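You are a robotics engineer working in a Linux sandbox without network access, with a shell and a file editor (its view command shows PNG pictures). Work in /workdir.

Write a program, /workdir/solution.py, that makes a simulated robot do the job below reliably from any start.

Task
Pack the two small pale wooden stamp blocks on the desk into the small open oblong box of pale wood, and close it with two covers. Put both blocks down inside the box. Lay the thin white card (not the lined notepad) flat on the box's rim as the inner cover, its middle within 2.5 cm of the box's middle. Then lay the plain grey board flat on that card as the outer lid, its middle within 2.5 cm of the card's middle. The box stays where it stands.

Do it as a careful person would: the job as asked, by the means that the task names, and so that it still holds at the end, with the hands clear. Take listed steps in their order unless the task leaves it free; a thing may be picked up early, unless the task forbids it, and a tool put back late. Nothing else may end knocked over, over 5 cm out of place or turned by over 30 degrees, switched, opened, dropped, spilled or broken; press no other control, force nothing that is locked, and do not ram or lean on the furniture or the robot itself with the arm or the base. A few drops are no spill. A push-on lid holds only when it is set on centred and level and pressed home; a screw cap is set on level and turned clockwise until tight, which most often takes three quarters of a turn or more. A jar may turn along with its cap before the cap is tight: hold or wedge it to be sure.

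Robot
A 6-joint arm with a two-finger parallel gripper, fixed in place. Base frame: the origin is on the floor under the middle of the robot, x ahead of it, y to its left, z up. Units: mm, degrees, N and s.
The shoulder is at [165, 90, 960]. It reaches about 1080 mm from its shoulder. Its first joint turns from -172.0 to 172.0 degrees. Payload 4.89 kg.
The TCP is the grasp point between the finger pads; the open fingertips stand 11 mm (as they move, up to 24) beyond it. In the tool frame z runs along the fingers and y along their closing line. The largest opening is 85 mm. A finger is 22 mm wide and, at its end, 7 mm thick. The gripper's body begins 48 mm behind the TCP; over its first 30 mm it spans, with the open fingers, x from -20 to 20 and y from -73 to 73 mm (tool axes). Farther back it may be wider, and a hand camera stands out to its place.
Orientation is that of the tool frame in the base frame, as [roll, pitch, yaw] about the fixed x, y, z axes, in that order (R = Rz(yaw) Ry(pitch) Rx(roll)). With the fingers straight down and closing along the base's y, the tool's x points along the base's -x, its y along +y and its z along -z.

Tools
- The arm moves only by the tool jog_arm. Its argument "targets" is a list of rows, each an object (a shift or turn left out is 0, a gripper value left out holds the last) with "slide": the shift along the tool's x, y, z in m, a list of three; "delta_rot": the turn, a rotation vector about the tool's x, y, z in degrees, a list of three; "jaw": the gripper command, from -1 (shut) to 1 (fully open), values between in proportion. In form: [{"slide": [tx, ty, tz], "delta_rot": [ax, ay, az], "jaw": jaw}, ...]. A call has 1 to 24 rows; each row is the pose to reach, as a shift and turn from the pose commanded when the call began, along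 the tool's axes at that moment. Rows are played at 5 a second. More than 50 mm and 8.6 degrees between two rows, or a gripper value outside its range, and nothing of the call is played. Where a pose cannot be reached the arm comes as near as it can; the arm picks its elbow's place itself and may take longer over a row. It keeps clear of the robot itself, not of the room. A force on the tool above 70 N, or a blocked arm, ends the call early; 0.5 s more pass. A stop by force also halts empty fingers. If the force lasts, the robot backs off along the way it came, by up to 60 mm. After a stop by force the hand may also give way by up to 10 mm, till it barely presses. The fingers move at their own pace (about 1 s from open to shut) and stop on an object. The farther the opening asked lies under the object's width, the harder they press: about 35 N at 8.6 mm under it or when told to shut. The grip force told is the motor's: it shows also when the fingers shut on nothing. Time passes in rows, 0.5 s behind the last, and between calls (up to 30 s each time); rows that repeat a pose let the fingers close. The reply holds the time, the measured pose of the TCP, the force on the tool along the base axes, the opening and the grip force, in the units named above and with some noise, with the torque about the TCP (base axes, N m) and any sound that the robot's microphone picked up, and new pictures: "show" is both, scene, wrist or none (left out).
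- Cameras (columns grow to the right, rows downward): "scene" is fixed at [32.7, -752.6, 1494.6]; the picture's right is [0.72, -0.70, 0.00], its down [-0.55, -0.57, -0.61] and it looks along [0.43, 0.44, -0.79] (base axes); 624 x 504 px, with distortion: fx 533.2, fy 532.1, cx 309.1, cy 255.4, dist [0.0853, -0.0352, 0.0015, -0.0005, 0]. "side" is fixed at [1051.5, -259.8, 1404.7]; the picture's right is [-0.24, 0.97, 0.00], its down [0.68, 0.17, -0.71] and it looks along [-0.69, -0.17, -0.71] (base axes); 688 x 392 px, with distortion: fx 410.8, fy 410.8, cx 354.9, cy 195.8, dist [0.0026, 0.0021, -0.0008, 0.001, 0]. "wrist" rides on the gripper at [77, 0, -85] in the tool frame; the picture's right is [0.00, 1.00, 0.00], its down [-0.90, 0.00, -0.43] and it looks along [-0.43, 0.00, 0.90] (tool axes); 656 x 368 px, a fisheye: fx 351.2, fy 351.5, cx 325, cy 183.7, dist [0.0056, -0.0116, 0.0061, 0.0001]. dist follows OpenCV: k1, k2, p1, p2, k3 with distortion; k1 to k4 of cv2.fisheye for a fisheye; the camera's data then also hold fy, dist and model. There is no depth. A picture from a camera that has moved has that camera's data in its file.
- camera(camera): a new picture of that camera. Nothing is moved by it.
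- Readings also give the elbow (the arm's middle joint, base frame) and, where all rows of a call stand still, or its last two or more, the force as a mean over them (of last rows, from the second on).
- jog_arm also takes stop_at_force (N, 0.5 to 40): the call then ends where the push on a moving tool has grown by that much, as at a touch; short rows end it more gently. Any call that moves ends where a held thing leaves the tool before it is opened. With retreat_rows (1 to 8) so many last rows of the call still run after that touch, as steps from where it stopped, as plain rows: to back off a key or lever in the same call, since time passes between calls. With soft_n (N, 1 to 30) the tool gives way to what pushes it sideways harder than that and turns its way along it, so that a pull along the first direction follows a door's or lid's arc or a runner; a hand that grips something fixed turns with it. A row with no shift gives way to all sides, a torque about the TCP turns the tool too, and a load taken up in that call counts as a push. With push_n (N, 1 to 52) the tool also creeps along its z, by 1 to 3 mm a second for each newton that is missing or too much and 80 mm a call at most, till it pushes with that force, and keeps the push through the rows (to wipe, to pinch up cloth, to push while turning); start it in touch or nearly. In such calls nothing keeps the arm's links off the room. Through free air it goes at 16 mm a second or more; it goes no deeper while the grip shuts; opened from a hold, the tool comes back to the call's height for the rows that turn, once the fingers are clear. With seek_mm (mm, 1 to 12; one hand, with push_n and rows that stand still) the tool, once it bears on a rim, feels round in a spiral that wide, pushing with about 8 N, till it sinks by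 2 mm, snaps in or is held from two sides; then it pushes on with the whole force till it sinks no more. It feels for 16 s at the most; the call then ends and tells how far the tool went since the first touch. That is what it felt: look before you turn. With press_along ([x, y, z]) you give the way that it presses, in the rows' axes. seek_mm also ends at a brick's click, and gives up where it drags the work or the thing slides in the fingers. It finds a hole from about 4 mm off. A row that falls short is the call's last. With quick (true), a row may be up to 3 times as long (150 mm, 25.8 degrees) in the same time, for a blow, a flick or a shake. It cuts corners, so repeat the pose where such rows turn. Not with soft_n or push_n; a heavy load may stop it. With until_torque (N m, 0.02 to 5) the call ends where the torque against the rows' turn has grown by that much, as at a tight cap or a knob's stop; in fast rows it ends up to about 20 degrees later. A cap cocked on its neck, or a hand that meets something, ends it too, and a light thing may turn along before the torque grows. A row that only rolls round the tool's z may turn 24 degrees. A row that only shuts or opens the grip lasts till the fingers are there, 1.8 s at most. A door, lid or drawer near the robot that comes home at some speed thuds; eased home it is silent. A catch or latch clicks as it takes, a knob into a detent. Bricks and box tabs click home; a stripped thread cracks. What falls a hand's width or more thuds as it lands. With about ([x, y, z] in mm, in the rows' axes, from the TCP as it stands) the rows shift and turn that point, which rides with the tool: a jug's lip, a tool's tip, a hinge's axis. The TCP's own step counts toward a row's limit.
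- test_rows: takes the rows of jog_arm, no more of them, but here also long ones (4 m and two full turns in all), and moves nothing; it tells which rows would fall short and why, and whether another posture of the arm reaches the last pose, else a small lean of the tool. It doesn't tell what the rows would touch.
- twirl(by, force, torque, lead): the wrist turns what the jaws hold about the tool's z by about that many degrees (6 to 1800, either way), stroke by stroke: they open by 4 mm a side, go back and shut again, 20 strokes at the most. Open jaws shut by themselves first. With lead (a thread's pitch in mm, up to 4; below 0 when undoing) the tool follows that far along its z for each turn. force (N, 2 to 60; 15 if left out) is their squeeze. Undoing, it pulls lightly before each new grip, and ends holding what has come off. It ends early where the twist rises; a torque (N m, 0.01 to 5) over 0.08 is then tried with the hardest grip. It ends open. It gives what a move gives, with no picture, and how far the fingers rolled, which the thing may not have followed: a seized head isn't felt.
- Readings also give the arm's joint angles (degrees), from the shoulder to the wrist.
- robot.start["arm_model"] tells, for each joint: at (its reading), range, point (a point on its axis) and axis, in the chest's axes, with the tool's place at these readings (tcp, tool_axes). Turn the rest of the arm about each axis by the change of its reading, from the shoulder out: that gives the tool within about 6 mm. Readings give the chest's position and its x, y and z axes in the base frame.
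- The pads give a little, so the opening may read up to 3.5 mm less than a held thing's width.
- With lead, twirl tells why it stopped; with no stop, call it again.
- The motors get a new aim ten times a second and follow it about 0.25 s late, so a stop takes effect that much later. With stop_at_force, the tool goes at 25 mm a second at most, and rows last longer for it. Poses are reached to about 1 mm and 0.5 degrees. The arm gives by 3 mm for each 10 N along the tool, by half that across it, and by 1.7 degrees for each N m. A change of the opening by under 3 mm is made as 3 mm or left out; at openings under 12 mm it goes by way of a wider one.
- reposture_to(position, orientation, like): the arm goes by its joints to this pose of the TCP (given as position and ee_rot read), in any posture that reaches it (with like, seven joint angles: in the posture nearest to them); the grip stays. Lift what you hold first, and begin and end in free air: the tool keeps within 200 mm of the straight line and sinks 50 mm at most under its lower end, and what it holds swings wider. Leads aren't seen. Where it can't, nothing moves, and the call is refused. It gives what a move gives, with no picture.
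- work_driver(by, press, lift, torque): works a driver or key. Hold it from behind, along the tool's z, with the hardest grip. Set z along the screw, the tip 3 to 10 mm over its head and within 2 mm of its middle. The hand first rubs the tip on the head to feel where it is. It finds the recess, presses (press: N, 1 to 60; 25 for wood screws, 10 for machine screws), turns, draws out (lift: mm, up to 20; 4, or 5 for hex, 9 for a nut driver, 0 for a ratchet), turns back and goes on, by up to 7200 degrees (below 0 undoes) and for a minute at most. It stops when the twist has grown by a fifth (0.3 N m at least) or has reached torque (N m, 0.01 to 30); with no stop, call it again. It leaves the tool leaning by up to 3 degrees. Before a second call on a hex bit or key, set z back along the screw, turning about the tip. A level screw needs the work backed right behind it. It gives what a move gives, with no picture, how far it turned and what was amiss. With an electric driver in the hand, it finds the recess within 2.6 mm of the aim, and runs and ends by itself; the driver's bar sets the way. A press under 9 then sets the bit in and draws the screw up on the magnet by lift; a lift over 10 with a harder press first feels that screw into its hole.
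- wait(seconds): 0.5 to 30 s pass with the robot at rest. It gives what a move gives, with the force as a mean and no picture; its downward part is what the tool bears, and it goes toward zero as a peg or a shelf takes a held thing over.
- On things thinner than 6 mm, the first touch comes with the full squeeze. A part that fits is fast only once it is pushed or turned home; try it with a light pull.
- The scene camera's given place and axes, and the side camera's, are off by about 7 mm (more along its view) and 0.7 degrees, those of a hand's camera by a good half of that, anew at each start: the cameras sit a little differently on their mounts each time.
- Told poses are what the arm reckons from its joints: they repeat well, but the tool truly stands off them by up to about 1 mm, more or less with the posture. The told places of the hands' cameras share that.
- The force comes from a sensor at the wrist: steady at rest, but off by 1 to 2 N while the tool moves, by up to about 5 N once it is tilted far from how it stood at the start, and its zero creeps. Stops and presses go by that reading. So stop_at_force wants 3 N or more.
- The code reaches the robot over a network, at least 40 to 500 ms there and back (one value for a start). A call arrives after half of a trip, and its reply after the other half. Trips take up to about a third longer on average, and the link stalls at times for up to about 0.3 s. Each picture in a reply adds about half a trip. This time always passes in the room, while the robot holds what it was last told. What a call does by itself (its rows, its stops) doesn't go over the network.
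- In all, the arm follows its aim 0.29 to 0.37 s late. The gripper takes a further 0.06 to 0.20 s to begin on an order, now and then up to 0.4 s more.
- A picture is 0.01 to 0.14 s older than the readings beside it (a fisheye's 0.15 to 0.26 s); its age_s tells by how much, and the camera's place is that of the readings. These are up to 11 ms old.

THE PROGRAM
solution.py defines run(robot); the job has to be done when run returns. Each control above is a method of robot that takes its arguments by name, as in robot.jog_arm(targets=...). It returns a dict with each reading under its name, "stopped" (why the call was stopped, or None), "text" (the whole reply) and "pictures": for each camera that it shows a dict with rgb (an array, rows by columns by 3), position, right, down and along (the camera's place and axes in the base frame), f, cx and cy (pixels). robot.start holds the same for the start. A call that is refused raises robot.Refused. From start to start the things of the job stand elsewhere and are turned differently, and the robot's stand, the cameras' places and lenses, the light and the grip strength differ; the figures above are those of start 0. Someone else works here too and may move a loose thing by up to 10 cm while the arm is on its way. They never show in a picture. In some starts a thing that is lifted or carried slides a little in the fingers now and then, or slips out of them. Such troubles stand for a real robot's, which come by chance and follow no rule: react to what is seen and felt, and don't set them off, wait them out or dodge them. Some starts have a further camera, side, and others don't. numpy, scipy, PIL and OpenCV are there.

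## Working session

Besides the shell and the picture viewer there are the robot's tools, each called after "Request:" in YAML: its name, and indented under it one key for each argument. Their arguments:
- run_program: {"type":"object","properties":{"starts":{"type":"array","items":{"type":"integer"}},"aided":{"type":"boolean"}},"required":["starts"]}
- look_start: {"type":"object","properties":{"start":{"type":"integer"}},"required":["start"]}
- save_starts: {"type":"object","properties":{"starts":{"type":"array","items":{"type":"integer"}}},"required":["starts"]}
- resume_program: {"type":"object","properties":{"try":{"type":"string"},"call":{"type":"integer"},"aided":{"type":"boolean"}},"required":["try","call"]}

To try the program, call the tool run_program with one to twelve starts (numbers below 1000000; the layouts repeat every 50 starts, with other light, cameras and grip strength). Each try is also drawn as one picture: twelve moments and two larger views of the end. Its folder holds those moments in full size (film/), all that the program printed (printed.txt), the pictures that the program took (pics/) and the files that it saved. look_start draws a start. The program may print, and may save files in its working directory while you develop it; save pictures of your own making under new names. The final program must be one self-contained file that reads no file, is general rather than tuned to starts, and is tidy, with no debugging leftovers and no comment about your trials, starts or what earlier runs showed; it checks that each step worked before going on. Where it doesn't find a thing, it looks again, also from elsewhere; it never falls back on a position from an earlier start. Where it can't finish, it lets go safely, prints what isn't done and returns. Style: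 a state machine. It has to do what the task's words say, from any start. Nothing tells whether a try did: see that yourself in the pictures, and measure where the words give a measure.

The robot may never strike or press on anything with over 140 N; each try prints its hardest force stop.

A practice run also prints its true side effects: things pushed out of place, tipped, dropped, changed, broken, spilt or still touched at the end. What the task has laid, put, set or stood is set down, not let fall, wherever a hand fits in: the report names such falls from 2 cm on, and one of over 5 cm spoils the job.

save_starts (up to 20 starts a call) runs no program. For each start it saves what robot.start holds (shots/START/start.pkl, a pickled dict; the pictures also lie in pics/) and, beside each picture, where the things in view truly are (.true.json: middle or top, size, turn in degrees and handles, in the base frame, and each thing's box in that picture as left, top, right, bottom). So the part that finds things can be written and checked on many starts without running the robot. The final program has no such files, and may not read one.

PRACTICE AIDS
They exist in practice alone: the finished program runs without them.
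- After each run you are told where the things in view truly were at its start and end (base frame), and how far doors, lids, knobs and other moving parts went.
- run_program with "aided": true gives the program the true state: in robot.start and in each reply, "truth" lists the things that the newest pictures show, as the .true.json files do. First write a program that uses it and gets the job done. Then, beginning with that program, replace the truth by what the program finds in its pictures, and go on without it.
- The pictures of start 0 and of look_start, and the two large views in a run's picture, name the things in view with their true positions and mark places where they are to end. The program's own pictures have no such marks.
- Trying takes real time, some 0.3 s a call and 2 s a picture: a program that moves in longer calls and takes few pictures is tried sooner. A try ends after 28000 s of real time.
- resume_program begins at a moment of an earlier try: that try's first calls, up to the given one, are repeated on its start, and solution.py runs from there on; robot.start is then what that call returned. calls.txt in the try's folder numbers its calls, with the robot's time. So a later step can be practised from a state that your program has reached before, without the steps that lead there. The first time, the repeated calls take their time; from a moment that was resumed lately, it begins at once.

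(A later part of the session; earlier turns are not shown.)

Request:
run_program:
  starts: [6,15,22,1,3,4,5,7,8,11,12,14]
  aided: true

```text
start 6: the program ran to its end; ended at 446 s after 146 calls; force stops 0; side effects: none; picture: runs/014_start6/film.png
truly, at the start (base frame, mm): wooden stamp middle [480.0, -542.0, 746.0], turned -5.0 degrees; wooden box middle [841.0, -527.0, 760.0], turned 5.0 degrees; wooden stamp middle [282.0, -644.0, 746.0], turned -97.0 degrees; insert card middle [659.0, -512.0, 735.0], turned 0.0 degrees; cane desk top top [150.0, -745.0, 735.0], turned 0.0 degrees; cover board middle [161.0, -517.0, 737.0], turned 0.0 degrees; file folder middle [18.0, -594.0, 987.0], turned -3.0 degrees; file folder middle [2.0, -599.0, 984.0], turned -3.0 degrees; spiral notebook middle [-14.0, -603.0, 977.0], turned -3.0 degrees; journal middle [-46.0, -609.0, 962.0], turned -3.0 degrees; planner middle [-72.0, -607.0, 959.0], turned -3.0 degrees; book middle [-120.0, -620.0, 944.0], turned -3.0 degrees; file folder middle [-145.0, -588.0, 987.0], turned -3.0 degrees; padded envelope middle [-160.0, -588.0, 984.0], turned -3.0 degrees; acrylic file sorter middle [-115.0, -585.0, 862.0], turned -3.0 degrees; spiral notebook middle [-175.0, -587.0, 973.0], turned -3.0 degrees
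truly, at the end (base frame, mm): wooden stamp middle [803.0, -531.0, 751.0], turned 94.0 degrees; wooden box middle [841.0, -527.0, 760.0], turned 5.0 degrees; wooden stamp middle [862.0, -526.0, 751.0], turned -85.0 degrees; insert card middle [840.0, -522.0, 785.0], turned 5.0 degrees; cane desk top top [150.0, -745.0, 735.0], turned 0.0 degrees; cover board middle [841.0, -517.0, 788.0], turned 5.0 degrees; desk lamp shade middle [736.0, -644.0, 923.0], turned to -0.0 degrees (shut 0.0, open 50.0)
truly, parts that move: desk lamp shade turns from 0 (shut) to 50 (open) degrees: -0 at the start, -0 to -0 on the way, -0 at the end; keyboard delete key slides from 0 (shut) to 2 (open) mm: -0 at the start, -0 to -0 on the way, -0 at the end; keyboard zero key slides from 0 (shut) to 2 (open) mm: -0 at the start, -0 to -0 on the way, -0 at the end; desk lamp button slides from 0 (shut) to 2 (open) mm: -0 at the start, -0 to -0 on the way, -0 at the end; keyboard dash key slides from 0 (shut) to 2 (open) mm: -0 at the start, -0 to -0 on the way, -0 at the end; keyboard nine key slides from 0 (shut) to 2 (open) mm: -0 at the start, -0 to -0 on the way, -0 at the end; keyboard enter key slides from 0 (shut) to 2 (open) mm: -0 at the start, -0 to -0 on the way, -0 at the end; keyboard p key slides from 0 (shut) to 2 (open) mm: -0 at the start, -0 to -0 on the way, -0 at the end
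TAKE_STAMP: the fingers did not close on the stamp
Done.
MD CB TS R S CB TS PS CB MR CB TS PS CB SC SC TC LC CC SC SC SC TC LC CC | t 446 calls 146 pics 37 real 920

start 15: the program ran to its end; ended at 420 s after 143 calls; force stops 0; side effects: none; picture: runs/014_start15/film.png
truly, at the start (base frame, mm): wooden stamp middle [564.0, -612.0, 746.0], turned -174.0 degrees; wooden box middle [699.0, -523.0, 760.0], turned 5.0 degrees; wooden stamp middle [389.0, -603.0, 746.0], turned 132.0 degrees; insert card middle [408.0, -451.0, 735.0], turned 0.0 degrees; cane desk top top [50.0, -745.0, 735.0], turned 0.0 degrees; cover board middle [139.0, -496.0, 737.0], turned 0.0 degrees; file folder middle [-82.0, -594.0, 987.0], turned -3.0 degrees; file folder middle [-98.0, -599.0, 984.0], turned -3.0 degrees; desk lamp shade middle [636.0, -644.0, 923.0], turned to -0.0 degrees (shut 0.0, open 50.0); spiral notebook middle [-114.0, -603.0, 977.0], turned -3.0 degrees; sketchbook middle [-130.0, -609.0, 962.0], turned -3.0 degrees; journal middle [-146.0, -609.0, 962.0], turned -3.0 degrees
truly, at the end (base frame, mm): wooden stamp middle [660.0, -526.0, 751.0], turned 94.0 degrees; wooden box middle [699.0, -523.0, 760.0], turned 5.0 degrees; wooden stamp middle [717.0, -521.0, 751.0], turned 95.0 degrees; insert card middle [696.0, -520.0, 785.0], turned 5.0 degrees; cane desk top top [50.0, -745.0, 735.0], turned 0.0 degrees; cover board middle [695.0, -519.0, 788.0], turned 5.0 degrees; desk lamp shade middle [636.0, -644.0, 923.0], turned to -0.0 degrees (shut 0.0, open 50.0)
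truly, parts that move: desk lamp shade turns from 0 (shut) to 50 (open) degrees: -0 at the start, -0 to -0 on the way, -0 at the end; desk lamp button slides from 0 (shut) to 2 (open) mm: -0 at the start, -0 to -0 on the way, -0 at the end; keyboard delete key slides from 0 (shut) to 2 (open) mm: -0 at the start, -0 to -0 on the way, -0 at the end; keyboard zero key slides from 0 (shut) to 2 (open) mm: -0 at the start, -0 to -0 on the way, -0 at the end; keyboard dash key slides from 0 (shut) to 2 (open) mm: -0 at the start, -0 to -0 on the way, -0 at the end; keyboard nine key slides from 0 (shut) to 2 (open) mm: -0 at the start, -0 to -0 on the way, -0 at the end; keyboard p key slides from 0 (shut) to 2 (open) mm: -0 at the start, -0 to -0 on the way, -0 at the end; keyboard eight key slides from 0 (shut) to 2 (open) mm: -0 at the start, -0 to -0 on the way, -0 at the end
Done.
MD CB TS PS TS PS CB MR CB TS PS CB SC SC SC TC LC CC SC SC SC TC LC CC | t 420 calls 143 pics 33 real 869

start 22: the program ran to its end; ended at 502 s after 168 calls; force stops 0; side effects: none; picture: runs/014_start22/film.png
truly, at the start (base frame, mm): wooden stamp middle [557.0, -811.0, 746.0], turned -125.0 degrees; wooden box middle [561.0, -571.0, 760.0], turned 5.0 degrees; wooden stamp middle [413.0, -430.0, 746.0], turned 52.0 degrees; insert card middle [523.0, -428.0, 735.0], turned 0.0 degrees; cane desk top top [100.0, -695.0, 735.0], turned 0.0 degrees; cover board middle [162.0, -490.0, 737.0], turned 0.0 degrees; file folder middle [-32.0, -544.0, 987.0], turned -3.0 degrees; file folder middle [-48.0, -549.0, 984.0], turned -3.0 degrees; spiral notebook middle [-64.0, -553.0, 977.0], turned -3.0 degrees; sketchbook middle [-80.0, -559.0, 962.0],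 turned -3.0 degrees; journal middle [-96.0, -559.0, 962.0], turned -3.0 degrees; planner middle [-122.0, -557.0, 959.0], turned -3.0 degrees; book middle [-146.0, -571.0, 942.0], turned -3.0 degrees; acrylic file sorter middle [-165.0, -535.0, 862.0], turned -3.0 degrees; file folder middle [-195.0, -538.0, 987.0], turned -3.0 degrees; small box middle [-111.0, -616.0, 758.0], turned -2.0 degrees
truly, at the end (base frame, mm): wooden stamp middle [542.0, -571.0, 751.0], turned 95.0 degrees; wooden box middle [561.0, -571.0, 760.0], turned 5.0 degrees; wooden stamp middle [600.0, -567.0, 751.0], turned -84.0 degrees; insert card middle [559.0, -566.0, 785.0], turned 5.0 degrees; cane desk top top [100.0, -695.0, 735.0], turned 0.0 degrees; cover board middle [559.0, -562.0, 788.0], turned 5.0 degrees; desk lamp shade middle [686.0, -594.0, 923.0], turned to -0.0 degrees (shut 0.0, open 50.0)
truly, parts that move: desk lamp shade turns from 0 (shut) to 50 (open) degrees: -0 at the start, -0 to -0 on the way, -0 at the end; desk lamp button slides from 0 (shut) to 2 (open) mm: -0 at the start, -0 to -0 on the way, -0 at the end; keyboard delete key slides from 0 (shut) to 2 (open) mm: -0 at the start, -0 to -0 on the way, -0 at the end; keyboard zero key slides from 0 (shut) to 2 (open) mm: -0 at the start, -0 to -0 on the way, -0 at the end; keyboard nine key slides from 0 (shut) to 2 (open) mm: -0 at the start, -0 to -0 on the way, -0 at the end; keyboard dash key slides from 0 (shut) to 2 (open) mm: -0 at the start, -0 to -0 on the way, -0 at the end; keyboard eight key slides from 0 (shut) to 2 (open) mm: -0 at the start, -0 to -0 on the way, -0 at the end; keyboard p key slides from 0 (shut) to 2 (open) mm: -0 at the start, -0 to -0 on the way, -0 at the end
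PUT_STAMP: the arm was stopped: stopped in row 8: the held thing left the tool; the commanded pose is now the measured one
Done.
MD CB TS PS R S CB TS PS CB MR CB TS PS TS PS CB SC SC TC LC CC SC SC SC TC LC CC | t 502 calls 168 pics 39 real 1026

start 1: the program did not end by itself; ended at 59 s after 20 calls; force stops 0; side effects: none; picture: runs/014_start1/film.png
truly, at the start (base frame, mm): wooden stamp middle [311.0, -586.0, 746.0], turned -11.0 degrees; wooden box middle [738.0, -441.0, 760.0], turned 5.0 degrees; wooden stamp middle [200.0, -543.0, 746.0], turned -1.0 degrees; insert card middle [403.0, -480.0, 735.0], turned 0.0 degrees; cane desk top top [50.0, -695.0, 735.0], turned 0.0 degrees; cover board middle [218.0, -432.0, 737.0], turned 0.0 degrees; file folder middle [-82.0, -544.0, 987.0], turned -3.0 degrees; file folder middle [-98.0, -549.0, 984.0], turned -3.0 degrees; spiral notebook middle [-114.0, -553.0, 977.0], turned -3.0 degrees; sketchbook middle [-130.0, -559.0, 962.0], turned -3.0 degrees; journal middle [-146.0, -559.0, 962.0], turned -3.0 degrees; planner middle [-172.0, -557.0, 959.0], turned -3.0 degrees
truly, at the end (base frame, mm): wooden stamp middle [311.0, -586.0, 746.0], turned -11.0 degrees; wooden box middle [738.0, -441.0, 760.0], turned 5.0 degrees; wooden stamp middle [200.0, -543.0, 746.0], turned -1.0 degrees; insert card middle [403.0, -480.0, 735.0], turned 0.0 degrees; cover board middle [218.0, -432.0, 737.0], turned 0.0 degrees; keyboard delete key middle [176.0, -839.0, 754.0], slid to -0.0 (shut 0.0, open 2.0); desk mat middle [190.0, -835.0, 736.0], turned -1.0 degrees; keyboard zero key middle [131.0, -840.0, 754.0], slid to -0.0 (shut 0.0, open 2.0); keyboard nine key middle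 [107.0, -840.0, 754.0], slid to -0.0 (shut 0.0, open 2.0); file folder middle [-82.0, -544.0, 987.0], turned -3.0 degrees; keyboard dash key middle [177.0, -860.0, 754.0], slid to -0.0 (shut 0.0, open 2.0); keyboard eight key middle [84.0, -840.0, 754.0], slid to -0.0 (shut 0.0, open 2.0); keyboard p key middle [136.0, -861.0, 754.0], slid to -0.0 (shut 0.0, open 2.0); file folder middle [-98.0, -549.0, 984.0], turned -3.0 degrees; keyboard o key middle [113.0, -861.0, 754.0], slid to -0.0 (shut 0.0, open 2.0); keyboard seven key middle [60.0, -841.0, 754.0], slid to -0.0 (shut 0.0, open 2.0)
truly, parts that move: desk lamp shade turns from 0 (shut) to 50 (open) degrees: -0 at the start, -0 to -0 on the way, -0 at the end; desk lamp button slides from 0 (shut) to 2 (open) mm: -0 at the start, -0 to -0 on the way, -0 at the end; keyboard delete key slides from 0 (shut) to 2 (open) mm: -0 at the start, -0 to -0 on the way, -0 at the end; keyboard dash key slides from 0 (shut) to 2 (open) mm: -0 at the start, -0 to -0 on the way, -0 at the end; keyboard zero key slides from 0 (shut) to 2 (open) mm: -0 at the start, -0 to -0 on the way, -0 at the end; keyboard enter key slides from 0 (shut) to 2 (open) mm: -0 at the start, -0 to -0 on the way, -0 at the end; keyboard p key slides from 0 (shut) to 2 (open) mm: -0 at the start, -0 to -0 on the way, -0 at the end; keyboard nine key slides from 0 (shut) to 2 (open) mm: -0 at the start, -0 to -0 on the way, -0 at the end

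start 3: the program ran to its end; ended at 668 s after 228 calls; force stops 0; side effects: stamp block tipped; picture: runs/014_start3/film.png
truly, at the start (base frame, mm): wooden stamp middle [680.0, -604.0, 746.0], turned 143.0 degrees; wooden box middle [733.0, -498.0, 760.0], turned 5.0 degrees; wooden stamp middle [420.0, -607.0, 746.0], turned 150.0 degrees; insert card middle [502.0, -468.0, 735.0], turned 0.0 degrees; cane desk top top [150.0, -745.0, 735.0], turned 0.0 degrees; cover board middle [255.0, -498.0, 737.0], turned 0.0 degrees; file folder middle [2.0, -599.0, 984.0], turned -3.0 degrees; file folder middle [18.0, -594.0, 987.0], turned -3.0 degrees; spiral notebook middle [-14.0, -603.0, 977.0], turned -3.0 degrees; sketchbook middle [-30.0, -609.0, 962.0], turned -3.0 degrees; journal middle [-46.0, -609.0, 962.0], turned -3.0 degrees; planner middle [-72.0, -607.0, 959.0], turned -3.0 degrees; book middle [-96.0, -621.0, 942.0], turned -3.0 degrees; book middle [-120.0, -620.0, 944.0], turned -3.0 degrees; file folder middle [-145.0, -588.0, 987.0], turned -3.0 degrees; padded envelope middle [-160.0, -588.0, 984.0], turned -3.0 degrees
truly, at the end (base frame, mm): wooden stamp middle [695.0, -501.0, 751.0], turned 94.0 degrees; wooden box middle [733.0, -498.0, 760.0], turned 5.0 degrees; wooden stamp middle [539.0, -567.0, 752.0], turned 127.0 degrees; insert card middle [502.0, -468.0, 735.0], turned 0.0 degrees; cane desk top top [150.0, -745.0, 735.0], turned 0.0 degrees; cover board middle [255.0, -498.0, 737.0], turned 0.0 degrees; desk lamp shade middle [736.0, -644.0, 923.0], turned to -0.0 degrees (shut 0.0, open 50.0)
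truly, parts that move: desk lamp shade turns from 0 (shut) to 50 (open) degrees: -0 at the start, -0 to -0 on the way, -0 at the end; desk lamp button slides from 0 (shut) to 2 (open) mm: -0 at the start, -0 to -0 on the way, -0 at the end; keyboard delete key slides from 0 (shut) to 2 (open) mm: -0 at the start, -0 to -0 on the way, -0 at the end; keyboard dash key slides from 0 (shut) to 2 (open) mm: -0 at the start, -0 to -0 on the way, -0 at the end; keyboard zero key slides from 0 (shut) to 2 (open) mm: -0 at the start, -0 to -0 on the way, -0 at the end; keyboard enter key slides from 0 (shut) to 2 (open) mm: -0 at the start, -0 to -0 on the way, -0 at the end; keyboard p key slides from 0 (shut) to 2 (open) mm: -0 at the start, -0 to -0 on the way, -0 at the end; keyboard nine key slides from 0 (shut) to 2 (open) mm: -0 at the start, -0 to -0 on the way, -0 at the end
PUT_STAMP: the arm was stopped: stopped in row 10: the held thing left the tool; the commanded pose is now the measured one
TAKE_STAMP: there is no free way for the arm
TAKE_STAMP: there is no free way for the arm
TAKE_STAMP: there is no free way for the arm
TAKE_STAMP: there is no free way for the arm
TAKE_STAMP: the fingers did not close on the stamp
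TAKE_STAMP: the stamp is not where it was
TAKE_STAMP: the stamp is not where it was
Not done: second stamp in the box, card on the box, board on the card.
MD CB TS PS R S CB TS R S CB TS R S CB TS R S CB TS R S CB TS R S CB TS PS CB MR CB TS TS R S CB TS TS R S CB TS TS TS TS TS TS | t 668 calls 228 pics 91 real 1410

start 4: the program ran to its end; ended at 174 s after 64 calls; force stops 0; side effects: none; picture: runs/014_start4/film.png
truly, at the start (base frame, mm): wooden stamp middle [439.0, -564.0, 746.0], turned 5.0 degrees; wooden box middle [722.0, -527.0, 760.0], turned 5.0 degrees; wooden stamp middle [512.0, -440.0, 746.0], turned -156.0 degrees; insert card middle [318.0, -565.0, 735.0], turned 0.0 degrees; cane desk top top [100.0, -745.0, 735.0], turned 0.0 degrees; cover board middle [109.0, -567.0, 737.0], turned 0.0 degrees; desk lamp shade middle [686.0, -644.0, 923.0], turned to -0.0 degrees (shut 0.0, open 50.0); file folder middle [-32.0, -594.0, 987.0], turned -3.0 degrees; file folder middle [-48.0, -599.0, 984.0], turned -3.0 degrees; spiral notebook middle [-64.0, -603.0, 977.0], turned -3.0 degrees
truly, at the end (base frame, mm): wooden stamp middle [439.0, -564.0, 746.0], turned 5.0 degrees; wooden box middle [722.0, -527.0, 760.0], turned 5.0 degrees; wooden stamp middle [454.0, -495.0, 746.0], turned -161.0 degrees; insert card middle [318.0, -565.0, 735.0], turned 0.0 degrees; cane desk top top [100.0, -745.0, 735.0], turned 0.0 degrees; cover board middle [109.0, -567.0, 737.0], turned 0.0 degrees; desk lamp shade middle [686.0, -644.0, 923.0], turned to -0.0 degrees (shut 0.0, open 50.0)
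truly, parts that move: desk lamp shade turns from 0 (shut) to 50 (open) degrees: -0 at the start, -0 to -0 on the way, -0 at the end; desk lamp button slides from 0 (shut) to 2 (open) mm: -0 at the start, -0 to -0 on the way, -0 at the end; keyboard delete key slides from 0 (shut) to 2 (open) mm: -0 at the start, -0 to -0 on the way, -0 at the end; keyboard dash key slides from 0 (shut) to 2 (open) mm: -0 at the start, -0 to -0 on the way, -0 at the end; keyboard zero key slides from 0 (shut) to 2 (open) mm: -0 at the start, -0 to -0 on the way, -0 at the end; keyboard enter key slides from 0 (shut) to 2 (open) mm: -0 at the start, -0 to -0 on the way, -0 at the end; keyboard p key slides from 0 (shut) to 2 (open) mm: -0 at the start, -0 to -0 on the way, -0 at the end; keyboard nine key slides from 0 (shut) to 2 (open) mm: -0 at the start, -0 to -0 on the way, -0 at the end
Not done: first stamp in the box, second stamp in the box, card on the box, board on the card.
MD CB TS TS TS TS TS TS TS TS TS TS | t 174 calls 64 pics 28 real 450

start 5: the program ran to its end; ended at 330 s after 124 calls; force stops 0; side effects: none; picture: runs/014_start5/film.png
truly, at the start (base frame, mm): wooden stamp middle [404.0, -596.0, 746.0], turned -105.0 degrees; wooden box middle [695.0, -537.0, 760.0], turned 5.0 degrees; wooden stamp middle [273.0, -670.0, 746.0], turned -52.0 degrees; insert card middle [450.0, -516.0, 735.0], turned 0.0 degrees; cane desk top top [50.0, -795.0, 735.0], turned 0.0 degrees; cover board middle [130.0, -595.0, 737.0], turned 0.0 degrees; file folder middle [-82.0, -644.0, 987.0], turned -3.0 degrees; file folder middle [-98.0, -649.0, 984.0], turned -3.0 degrees; spiral notebook middle [-114.0, -653.0, 977.0], turned -3.0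 degrees; sketchbook middle [-130.0, -659.0, 962.0], turned -3.0 degrees; journal middle [-146.0, -659.0, 962.0], turned -3.0 degrees; planner middle [-172.0, -657.0, 959.0], turned -3.0 degrees; acrylic file sorter middle [-215.0, -635.0, 862.0], turned -3.0 degrees; book middle [-220.0, -670.0, 944.0], turned -3.0 degrees; file folder middle [-245.0, -638.0, 987.0], turned -3.0 degrees; padded envelope middle [-260.0, -638.0, 984.0], turned -3.0 degrees
truly, at the end (base frame, mm): wooden stamp middle [717.0, -535.0, 751.0], turned -85.0 degrees; wooden box middle [695.0, -537.0, 760.0], turned 5.0 degrees; wooden stamp middle [658.0, -539.0, 751.0], turned -87.0 degrees; insert card middle [696.0, -531.0, 785.0], turned 6.0 degrees; cover board middle [697.0, -525.0, 788.0], turned 5.0 degrees; desk lamp shade middle [636.0, -694.0, 923.0], turned to -0.0 degrees (shut 0.0, open 50.0)
truly, parts that move: desk lamp shade turns from 0 (shut) to 50 (open) degrees: -0 at the start, -0 to -0 on the way, -0 at the end; desk lamp button slides from 0 (shut) to 2 (open) mm: -0 at the start, -0 to -0 on the way, -0 at the end; keyboard delete key slides from 0 (shut) to 2 (open) mm: -0 at the start, -0 to -0 on the way, -0 at the end; keyboard zero key slides from 0 (shut) to 2 (open) mm: -0 at the start, -0 to -0 on the way, -0 at the end; keyboard dash key slides from 0 (shut) to 2 (open) mm: -0 at the start, -0 to -0 on the way, -0 at the end; keyboard nine key slides from 0 (shut) to 2 (open) mm: -0 at the start, -0 to -0 on the way, -0 at the end; keyboard p key slides from 0 (shut) to 2 (open) mm: -0 at the start, -0 to -0 on the way, -0 at the end; keyboard enter key slides from 0 (shut) to 2 (open) mm: -0 at the start, -0 to -0 on the way, -0 at the end
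Done.
MD CB TS PS CB MR CB TS PS CB SC SC TC LC CC SC SC SC TC LC CC | t 330 calls 124 pics 29 real 709

start 7: the program ran to its end; ended at 381 s after 123 calls; force stops 0; side effects: none; picture: runs/014_start7/film.png
truly, at the start (base frame, mm): wooden stamp middle [357.0, -665.0, 746.0], turned 106.0 degrees; wooden box middle [667.0, -577.0, 760.0], turned 5.0 degrees; wooden stamp middle [478.0, -675.0, 746.0], turned 130.0 degrees; insert card middle [468.0, -558.0, 735.0], turned 0.0 degrees; cane desk top top [100.0, -795.0, 735.0], turned 0.0 degrees; cover board middle [172.0, -558.0, 737.0], turned 0.0 degrees; desk lamp shade middle [686.0, -694.0, 923.0], turned to -0.0 degrees (shut 0.0, open 50.0); file folder middle [-32.0, -644.0, 987.0], turned -3.0 degrees; file folder middle [-48.0, -649.0, 984.0], turned -3.0 degrees; spiral notebook middle [-64.0, -653.0, 977.0], turned -3.0 degrees; journal middle [-96.0, -659.0, 962.0], turned -3.0 degrees
truly, at the end (base frame, mm): wooden stamp middle [649.0, -578.0, 751.0], turned 95.0 degrees; wooden box middle [667.0, -577.0, 760.0], turned 5.0 degrees; wooden stamp middle [706.0, -575.0, 751.0], turned 96.0 degrees; insert card middle [667.0, -571.0, 785.0], turned 5.0 degrees; cane desk top top [100.0, -795.0, 735.0], turned 0.0 degrees; cover board middle [667.0, -567.0, 788.0], turned 5.0 degrees; desk lamp shade middle [686.0, -694.0, 923.0], turned to -0.0 degrees (shut 0.0, open 50.0)
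truly, parts that move: desk lamp shade turns from 0 (shut) to 50 (open) degrees: -0 at the start, -0 to -0 on the way, -0 at the end; desk lamp button slides from 0 (shut) to 2 (open) mm: -0 at the start, -0 to -0 on the way, -0 at the end; keyboard delete key slides from 0 (shut) to 2 (open) mm: -0 at the start, -0 to -0 on the way, -0 at the end; keyboard zero key slides from 0 (shut) to 2 (open) mm: -0 at the start, -0 to -0 on the way, -0 at the end; keyboard dash key slides from 0 (shut) to 2 (open) mm: -0 at the start, -0 to -0 on the way, -0 at the end; keyboard nine key slides from 0 (shut) to 2 (open) mm: -0 at the start, -0 to -0 on the way, -0 at the end; keyboard enter key slides from 0 (shut) to 2 (open) mm: -0 at the start, -0 to -0 on the way, -0 at the end; keyboard p key slides from 0 (shut) to 2 (open) mm: -0 at the start, -0 to -0 on the way, -0 at the end
Done.
MD CB TS PS CB MR CB TS PS CB SC SC TC LC CC SC SC SC TC LC CC | t 380 calls 123 pics 29 real 799

start 8: the program ran to its end; ended at 376 s after 129 calls; force stops 0; side effects: none; picture: runs/014_start8/film.png
truly, at the start (base frame, mm): wooden stamp middle [569.0, -535.0, 746.0], turned 84.0 degrees; wooden box middle [670.0, -529.0, 760.0], turned 5.0 degrees; wooden stamp middle [423.0, -616.0, 746.0], turned 141.0 degrees; insert card middle [482.0, -455.0, 735.0], turned 0.0 degrees; cane desk top top [50.0, -745.0, 735.0], turned 0.0 degrees; cover board middle [229.0, -499.0, 737.0], turned 0.0 degrees; file folder middle [-82.0, -594.0, 987.0], turned -3.0 degrees; file folder middle [-98.0, -599.0, 984.0], turned -3.0 degrees; spiral notebook middle [-114.0, -603.0, 977.0], turned -3.0 degrees; journal middle [-146.0, -609.0, 962.0], turned -3.0 degrees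; keyboard delete key middle [176.0, -889.0, 754.0], slid to -0.0 (shut 0.0, open 2.0); desk mat middle [190.0, -885.0, 736.0], turned -1.0 degrees; keyboard zero key middle [131.0, -890.0, 754.0], slid to -0.0 (shut 0.0, open 2.0); keyboard nine key middle [107.0, -890.0, 754.0], slid to -0.0 (shut 0.0, open 2.0); keyboard dash key middle [177.0, -910.0, 754.0], slid to -0.0 (shut 0.0, open 2.0); keyboard eight key middle [84.0, -890.0, 754.0], slid to -0.0 (shut 0.0, open 2.0)
truly, at the end (base frame, mm): wooden stamp middle [689.0, -528.0, 751.0], turned 95.0 degrees; wooden box middle [670.0, -529.0, 760.0], turned 5.0 degrees; wooden stamp middle [635.0, -535.0, 751.0], turned 94.0 degrees; insert card middle [669.0, -524.0, 785.0], turned 5.0 degrees; cane desk top top [50.0, -745.0, 735.0], turned 0.0 degrees; cover board middle [667.0, -520.0, 788.0], turned 5.0 degrees; desk lamp shade middle [636.0, -644.0, 923.0], turned to -0.0 degrees (shut 0.0, open 50.0)
truly, parts that move: keyboard delete key slides from 0 (shut) to 2 (open) mm: -0 at the start, -0 to -0 on the way, -0 at the end; keyboard zero key slides from 0 (shut) to 2 (open) mm: -0 at the start, -0 to -0 on the way, -0 at the end; keyboard nine key slides from 0 (shut) to 2 (open) mm: -0 at the start, -0 to -0 on the way, -0 at the end; keyboard dash key slides from 0 (shut) to 2 (open) mm: -0 at the start, -0 to -0 on the way, -0 at the end; keyboard eight key slides from 0 (shut) to 2 (open) mm: -0 at the start, -0 to -0 on the way, -0 at the end; desk lamp shade turns from 0 (shut) to 50 (open) degrees: -0 at the start, -0 to -0 on the way, -0 at the end; desk lamp button slides from 0 (shut) to 2 (open) mm: -0 at the start, -0 to -0 on the way, -0 at the end; keyboard p key slides from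 0 (shut) to 2 (open) mm: -0 at the start, -0 to -0 on the way, -0 at the end
Done.
MD CB TS PS CB MR CB TS PS TS PS CB SC SC TC LC CC SC SC TC LC CC | t 376 calls 129 pics 29 real 793

start 11: the program ran to its end; ended at 374 s after 124 calls; force stops 0; side effects: none; picture: runs/014_start11/film.png
truly, at the start (base frame, mm): wooden stamp middle [421.0, -549.0, 746.0], turned 158.0 degrees; wooden box middle [728.0, -573.0, 760.0], turned 5.0 degrees; wooden stamp middle [212.0, -728.0, 746.0], turned -82.0 degrees; insert card middle [541.0, -550.0, 735.0], turned 0.0 degrees; cane desk top top [100.0, -795.0, 735.0], turned 0.0 degrees; cover board middle [191.0, -578.0, 737.0], turned 0.0 degrees; file folder middle [-32.0, -644.0, 987.0], turned -3.0 degrees; file folder middle [-48.0, -649.0, 984.0], turned -3.0 degrees; spiral notebook middle [-64.0, -653.0, 977.0], turned -3.0 degrees; sketchbook middle [-80.0, -659.0, 962.0], turned -3.0 degrees
truly, at the end (base frame, mm): wooden stamp middle [690.0, -577.0, 751.0], turned 94.0 degrees; wooden box middle [728.0, -573.0, 760.0], turned 5.0 degrees; wooden stamp middle [749.0, -570.0, 751.0], turned -85.0 degrees; insert card middle [728.0, -566.0, 785.0], turned 5.0 degrees; cane desk top top [100.0, -795.0, 735.0], turned 0.0 degrees; cover board middle [729.0, -563.0, 788.0], turned 5.0 degrees; desk lamp shade middle [686.0, -694.0, 923.0], turned to -0.0 degrees (shut 0.0, open 50.0)
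truly, parts that move: desk lamp shade turns from 0 (shut) to 50 (open) degrees: -0 at the start, -0 to -0 on the way, -0 at the end; keyboard delete key slides from 0 (shut) to 2 (open) mm: -0 at the start, -0 to -0 on the way, -0 at the end; keyboard dash key slides from 0 (shut) to 2 (open) mm: -0 at the start, -0 to -0 on the way, -0 at the end; keyboard zero key slides from 0 (shut) to 2 (open) mm: -0 at the start, -0 to -0 on the way, -0 at the end; keyboard nine key slides from 0 (shut) to 2 (open) mm: -0 at the start, -0 to -0 on the way, -0 at the end; keyboard p key slides from 0 (shut) to 2 (open) mm: -0 at the start, -0 to -0 on the way, -0 at the end; keyboard enter key slides from 0 (shut) to 2 (open) mm: -0 at the start, -0 to -0 on the way, -0 at the end; keyboard eight key slides from 0 (shut) to 2 (open) mm: -0 at the start, -0 to -0 on the way, -0 at the end
Done.
MD CB TS PS CB MR CB TS PS CB SC SC TC LC CC SC SC SC TC LC CC | t 374 calls 124 pics 29 real 768

start 12: the program ran to its end; ended at 340 s after 116 calls; force stops 0; side effects: none; picture: runs/014_start12/film.png
truly, at the start (base frame, mm): wooden stamp middle [539.0, -607.0, 746.0], turned 98.0 degrees; wooden box middle [717.0, -560.0, 760.0], turned 5.0 degrees; wooden stamp middle [423.0, -549.0, 746.0], turned 162.0 degrees; insert card middle [558.0, -511.0, 735.0], turned 0.0 degrees; cane desk top top [150.0, -795.0, 735.0], turned 0.0 degrees; cover board middle [274.0, -604.0, 737.0], turned 0.0 degrees
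truly, at the end (base frame, mm): wooden stamp middle [752.0, -556.0, 751.0], turned 96.0 degrees; wooden box middle [717.0, -560.0, 760.0], turned 5.0 degrees; wooden stamp middle [695.0, -562.0, 751.0], turned 95.0 degrees; insert card middle [716.0, -554.0, 785.0], turned 5.0 degrees; cane desk top top [150.0, -795.0, 735.0], turned 0.0 degrees; cover board middle [716.0, -550.0, 788.0], turned 6.0 degrees; desk lamp shade middle [736.0, -694.0, 923.0], turned to -0.0 degrees (shut 0.0, open 50.0)
truly, parts that move: sliding window slides from 0 (shut) to 500 (open) mm: 0 at the start, 0 to 0 on the way, 0 at the end; desk lamp shade turns from 0 (shut) to 50 (open) degrees: -0 at the start, -0 to -0 on the way, -0 at the end; keyboard delete key slides from 0 (shut) to 2 (open) mm: -0 at the start, -0 to -0 on the way, -0 at the end; desk lamp button slides from 0 (shut) to 2 (open) mm: -0 at the start, -0 to -0 on the way, -0 at the end; keyboard dash key slides from 0 (shut) to 2 (open) mm: -0 at the start, -0 to -0 on the way, -0 at the end; keyboard zero key slides from 0 (shut) to 2 (open) mm: -0 at the start, -0 to -0 on the way, -0 at the end; keyboard enter key slides from 0 (shut) to 2 (open) mm: -0 at the start, -0 to -0 on the way, -0 at the end; keyboard p key slides from 0 (shut) to 2 (open) mm: -0 at the start, -0 to -0 on the way, -0 at the end
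Done.
MD CB TS PS CB MR CB TS PS CB SC SC TC LC CC SC SC TC LC CC | t 340 calls 116 pics 27 real 715

start 14: the program ran to its end; ended at 363 s after 130 calls; force stops 0; side effects: none; picture: runs/014_start14/film.png
truly, at the start (base frame, mm): wooden stamp middle [583.0, -605.0, 746.0], turned -164.0 degrees; wooden box middle [714.0, -450.0, 760.0], turned 5.0 degrees; wooden stamp middle [468.0, -574.0, 746.0], turned 41.0 degrees; insert card middle [523.0, -485.0, 735.0], turned 0.0 degrees; cane desk top top [150.0, -695.0, 735.0], turned 0.0 degrees; cover board middle [199.0, -557.0, 737.0], turned 0.0 degrees; file folder middle [18.0, -544.0, 987.0], turned -3.0 degrees; file folder middle [2.0, -549.0, 984.0], turned -3.0 degrees; spiral notebook middle [-14.0, -553.0, 977.0], turned -3.0 degrees; sketchbook middle [-30.0, -559.0, 962.0], turned -3.0 degrees; journal middle [-46.0, -559.0, 962.0], turned -3.0 degrees; planner middle [-72.0, -557.0, 959.0], turned -3.0 degrees
truly, at the end (base frame, mm): wooden stamp middle [751.0, -447.0, 751.0], turned 96.0 degrees; wooden box middle [714.0, -450.0, 760.0], turned 5.0 degrees; wooden stamp middle [693.0, -451.0, 751.0], turned 95.0 degrees; insert card middle [713.0, -445.0, 785.0], turned 5.0 degrees; cane desk top top [150.0, -695.0, 735.0], turned 0.0 degrees; cover board middle [712.0, -441.0, 788.0], turned 9.0 degrees; desk lamp shade middle [736.0, -594.0, 923.0], turned to -0.0 degrees (shut 0.0, open 50.0)
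truly, parts that move: desk lamp shade turns from 0 (shut) to 50 (open) degrees: -0 at the start, -0 to -0 on the way, -0 at the end; desk lamp button slides from 0 (shut) to 2 (open) mm: -0 at the start, -0 to -0 on the way, -0 at the end; keyboard delete key slides from 0 (shut) to 2 (open) mm: -0 at the start, -0 to -0 on the way, -0 at the end; keyboard zero key slides from 0 (shut) to 2 (open) mm: -0 at the start, -0 to -0 on the way, -0 at the end; keyboard nine key slides from 0 (shut) to 2 (open) mm: -0 at the start, -0 to -0 on the way, -0 at the end; keyboard dash key slides from 0 (shut) to 2 (open) mm: -0 at the start, -0 to -0 on the way, -0 at the end; keyboard eight key slides from 0 (shut) to 2 (open) mm: -0 at the start, -0 to -0 on the way, -0 at the end; keyboard p key slides from 0 (shut) to 2 (open) mm: -0 at the start, -0 to -0 on the way, -0 at the end
Done.
MD CB TS PS CB MR CB TS PS CB SC SC TC LC CC SC SC SC SC TC LC CC | t 363 calls 130 pics 31 real 789
```

```bash
cd /workdir; free -m | head -2; ls runs/014_start1; cat runs/014_start1/printed.txt | tail; tail -5 runs/014_start1/log.txt | cut -c1-250; echo ---4; grep -v '^   #\|truth' runs/014_start4/log.txt | cut -c1-200 | sed -n 2,24p
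```

```text
               total        used        free      shared  buff/cache   available
Mem:            3984         332        3622          13         251        3652
calls.txt
film
film.png
log.txt
pics
printed.txt
solution.py
   #16 camera
   #17 jog n17  t56 p[311.9, -616.9, 865.9] F[-0.3, -0.8, 0.3] w85.2 q[-79, 31, 91, 122, 89, 10] 
   #18 camera
   #19 jog n6  t58 p[200.0, -574.2, 868.0] F[0.0, -0.4, 0.2] w85.2 q[-89, 23, 104, 128, 90, 0] 
   #20 camera
---4
  desk Desk(z=735.0, edge_y=np.float64(-411.39293417080535), yaw=np.float64(0.06368122901973321), sorter_x=-8.0, shade=array([ 685.26230147, -645.13478116]), foot=array([ 760.26230147, -669.13478116])
  things box@(722,-527,735,y5) s0.95 e(-0.5 0.2 -0.0) board@(108,-566,735,y90) s0.98 e(-1.1 1.2 -0.2) card@(317,-564,735,y-0) s0.91 e(-1.1 0.6 -0.1) stamp@(437,-562,735,y3) s0.99 e(-1.8 1.6 -2.0) stam
** MOVED wooden stamp ([454.0, -495.0, 746.0], -161.0, 0) from ([439.0, -564.0, 746.0], 5.0, 0) map_desk # 12
  recal [ -3.2   8.5 -14.9  -0.1   0.5  -0.4] z 757.5832192447006 box@(721,-527,758,y5) s0.95 e(-0.8 -0.4 -0.2) board@(108,-559,758,y91) s0.98 e(-1.2 7.7 1.0) card@(323,-566,758,y0) s0.91 e(5.3 -0.7 0
== check_box call 20 t 60.6
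  recognise box box@(720,-527,758,y5) s0.99 e(-2.5 0.2 -0.0)
  packed
== take_stamp call 22 t 65.7
  recognise stamp stamp@(437,-563,758,y5) s1.00 e(-1.9 1.0 -0.2)
   plan_stamp Pinch(quarter=2, lean=20, shift=0.0, skew=0, play=16, tumble=False)
  recognise stamp stamp@(427,-566,758,y5) s0.95 e(-12.2 -2.4 0.5)
== take_stamp call 26 t 75.1
  recognise stamp stamp@(437,-563,758,y5) s0.99 e(-2.0 0.9 -0.4)
   plan_stamp Pinch(quarter=2, lean=20, shift=0.0, skew=0, play=16, tumble=False)
  recognise stamp stamp@(428,-566,758,y5) s0.95 e(-11.4 -2.4 0.0)
== take_stamp call 30 t 85.3
  recognise stamp stamp@(437,-563,758,y5) s0.99 e(-1.9 1.1 -0.2)
   plan_stamp Pinch(quarter=2, lean=20, shift=0.0, skew=0, play=16, tumble=False)
  recognise stamp stamp@(427,-566,758,y5) s0.96 e(-11.6 -2.2 -0.2)
== take_stamp call 34 t 95.9
  recognise stamp stamp@(437,-563,758,y5) s1.00 e(-2.0 1.2 -0.3)
   plan_stamp Pinch(quarter=2, lean=20, shift=0.0, skew=0, play=16, tumble=False)
  recognise stamp stamp@(427,-566,758,y5) s0.93 e(-11.5 -2.4 -0.2)
```

```bash
cd /workdir; grep -v '^   #\|truth\|== check_box\|== recover\|== survey\|recognise box\|packed' runs/014_start3/log.txt | cut -c1-230 | sed -n 4,75p
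```

```text
  recal [-0.9  2.  15.6  0.1  0.1 -0.4] z 735.0832192447006 box@(734,-498,735,y5) s0.91 e(1.0 -0.2 -0.0) board@(255,-499,735,y-90) s0.90 e(-0.3 -0.8 -0.1) card@(503,-469,735,y-0) s0.86 e(0.6 -1.5 -0.1) stamp@(420,-607,735,y-30) s0
== take_stamp call 22 t 72.7
  recognise stamp stamp@(421,-607,735,y-30) s1.00 e(0.6 -0.2 -0.1)
   plan_stamp Pinch(quarter=2, lean=8, shift=0.0, skew=0, play=16, tumble=False)
  recognise stamp stamp@(421,-607,735,y-30) s1.00 e(0.9 -0.4 0.4)
== put_stamp call 30 t 89.8
** SLID wooden stamp put_stamp # 31 [  9.1 -80.   62.4] ([539.0, -567.0, 752.0], 127.0, 90)
!! Trouble('the arm was stopped: stopped in row 10: the held thing left the tool; the commanded pose is now the measured one')
  things box@(734,-498,735,y5) s0.92 e(0.9 -0.1 0.1) board@(255,-498,735,y-90) s0.89 e(-0.1 -0.2 -0.1) card@(502,-469,735,y0) s0.88 e(0.4 -1.1 0.2) stamp@(681,-604,735,y-36) s0.99 e(0.8 0.4 1.2) (34.0,)stamp@(538,-568,735,y-54) s0
== take_stamp call 45 t 139.9
  recognise stamp stamp@(680,-604,735,y-37) s1.00 e(0.2 0.1 0.1)
   plan_stamp Pinch(quarter=3, lean=49, shift=0.0, skew=-13, play=8, tumble=False)
!! Trouble('there is no free way for the arm')
  things box@(734,-498,735,y5) s0.91 e(0.8 -0.4 0.1) board@(254,-498,735,y-90) s0.90 e(-0.5 -0.3 0.0) card@(503,-469,735,y0) s0.87 e(0.6 -1.0 0.0) stamp@(681,-605,735,y-36) s0.98 e(0.8 -1.1 1.2) (34.0,)stamp@(538,-568,735,y-54) s0
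== take_stamp call 61 t 194.7
  recognise stamp stamp@(680,-603,735,y-37) s1.00 e(-0.1 0.7 -0.3)
   plan_stamp Pinch(quarter=3, lean=49, shift=0.0, skew=-13, play=8, tumble=False)
!! Trouble('there is no free way for the arm')
  things box@(734,-498,735,y5) s0.92 e(0.9 -0.2 0.2) board@(255,-498,735,y-90) s0.90 e(-0.5 -0.4 -0.0) card@(502,-469,735,y0) s0.86 e(-0.4 -0.9 0.0) stamp@(681,-604,735,y-36) s0.98 e(0.8 0.4 1.2) (34.0,)stamp@(538,-568,735,y-54) s
== take_stamp call 76 t 246.4
  recognise stamp stamp@(680,-604,735,y-38) s1.00 e(0.1 0.4 -0.6)
   plan_stamp Pinch(quarter=3, lean=49, shift=0.0, skew=-13, play=8, tumble=False)
!! Trouble('there is no free way for the arm')
  things box@(734,-498,735,y5) s0.89 e(0.9 -0.3 0.2) board@(255,-499,735,y-90) s0.89 e(-0.1 -1.0 0.1) card@(502,-469,735,y0) s0.87 e(0.4 -0.6 0.4) stamp@(681,-604,735,y-36) s0.99 e(0.8 0.4 1.2) (34.0,)stamp@(538,-566,735,y-51) s0.
== take_stamp call 91 t 294.4
  recognise stamp stamp@(680,-603,735,y-38) s1.00 e(-0.1 0.7 -0.6)
   plan_stamp Pinch(quarter=3, lean=49, shift=0.0, skew=-13, play=8, tumble=False)
!! Trouble('there is no free way for the arm')
  things box@(734,-499,735,y5) s0.92 e(1.0 -0.6 0.2) board@(255,-498,735,y90) s0.89 e(-0.3 -0.4 -0.0) card@(503,-469,735,y0) s0.87 e(0.6 -1.3 0.1) stamp@(681,-605,735,y-36) s0.98 e(0.8 -1.1 1.2) (34.0,)stamp@(538,-568,735,y-54) s0
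== take_stamp call 106 t 343.7
  recognise stamp stamp@(682,-605,735,y-38) s1.00 e(1.8 -1.3 -0.7)
   plan_stamp Pinch(quarter=2, lean=35, shift=0.85, skew=13, play=8, tumble=False)
  recognise stamp stamp@(681,-604,735,y-38) s1.00 e(1.4 -0.3 -0.6)
** MOVED wooden stamp ([636.0, -562.0, 746.0], 143.0, 0) from ([680.0, -604.0, 746.0], 143.0, 0) take_stamp # 111
!! Trouble('the fingers did not close on the stamp')
  things box@(734,-498,735,y5) s0.87 e(0.9 -0.4 0.2) card@(503,-469,735,y0) s0.86 e(0.7 -0.8 0.0) board@(255,-498,735,y-90) s0.85 e(-0.4 -0.4 -0.1) stamp@(634,-560,735,y-42) s0.98 e(1.1 0.3 -4.8) (34.0,)stamp@(538,-568,735,y-54) s
== take_stamp call 128 t 407.8
  recognise stamp stamp@(634,-560,735,y-37) s1.00 e(0.7 -0.2 -0.1)
   plan_stamp Pinch(quarter=2, lean=8, shift=0.0, skew=0, play=16, tumble=False)
  recognise stamp stamp@(635,-560,735,y-37) s1.00 e(1.6 -0.2 -0.2)
== put_stamp call 136 t 427.4
  confirm box True
** SLID wooden stamp put_stamp # 139 [-0.2 -0.3  3.4] ([726.0, -498.0, 756.0], 95.0, 3)
== make_room call 144 t 445.4
== take_stamp call 151 t 464.4
  recognise stamp (34.0,)stamp@(540,-567,735,y-53) s1.05 e(0.5 -0.2 0.2)
   plan_stamp Pinch(quarter=3, lean=36, shift=0.0, skew=0.0, play=16.0, tumble=True)
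  recognise stamp (34.0,)stamp@(438,-589,735,y-89) s0.73 e(-101.0 -21.9 -35.8)
== take_stamp call 155 t 472.5
  recognise stamp None
  recognise stamp None
  recognise stamp None
!! Trouble('the stamp is not where it was')
  things box@(733,-498,735,y5) s0.92 e(0.4 -0.4 0.2) board@(254,-499,735,y-90) s0.89 e(-0.5 -0.6 -0.2) card@(502,-469,735,y0) s0.85 e(-0.2 -1.2 0.2) (34.0,)stamp@(538,-568,735,y-54) s0.95 e(-1.0 -0.7 -0.7) stamp@(698,-503,740,y95)
== take_stamp call 176 t 532.8
  recognise stamp (34.0,)stamp@(539,-567,735,y-53) s1.05 e(0.3 -0.3 -0.1)
   plan_stamp Pinch(quarter=3, lean=36, shift=0.0, skew=0.0, play=16.0, tumble=True)
  recognise stamp (34.0,)stamp@(428,-587,735,y-16) s0.75 e(-110.7 -19.7 36.6)
== take_stamp call 180 t 540.9
  recognise stamp None
  recognise stamp None
  recognise stamp None
!! Trouble('the stamp is not where it was')
  things box@(733,-499,735,y5) s0.91 e(0.3 -0.5 0.0) board@(254,-498,735,y-90) s0.90 e(-0.5 -0.3 -0.1) card@(502,-469,735,y-0) s0.87 e(0.3 -1.2 -0.0) (34.0,)stamp@(538,-568,735,y-54) s0.92 e(-1.0 -0.7 -0.7) stamp@(697,-503,740,y95
== take_stamp call 202 t 605.8
  recognise stamp (34.0,)stamp@(539,-567,735,y-53) s1.05 e(0.4 -0.3 0.0)
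   plan_stamp Pinch(quarter=3, lean=36, shift=0.0, skew=0.0, play=16.0, tumble=True)
  recognise stamp (34.0,)stamp@(505,-521,735,y9) s0.74 e(-33.7 45.5 62.1)
== take_stamp call 206 t 613.9
  recognise stamp (34.0,)stamp@(539,-568,735,y-53) s1.05 e(0.2 -0.7 0.4)
   plan_stamp Pinch(quarter=3, lean=36, shift=0.0, skew=0.0, play=16.0, tumble=True)
  recognise stamp (34.0,)stamp@(505,-520,735,y5) s0.79 e(-33.8 46.6 58.2)
```

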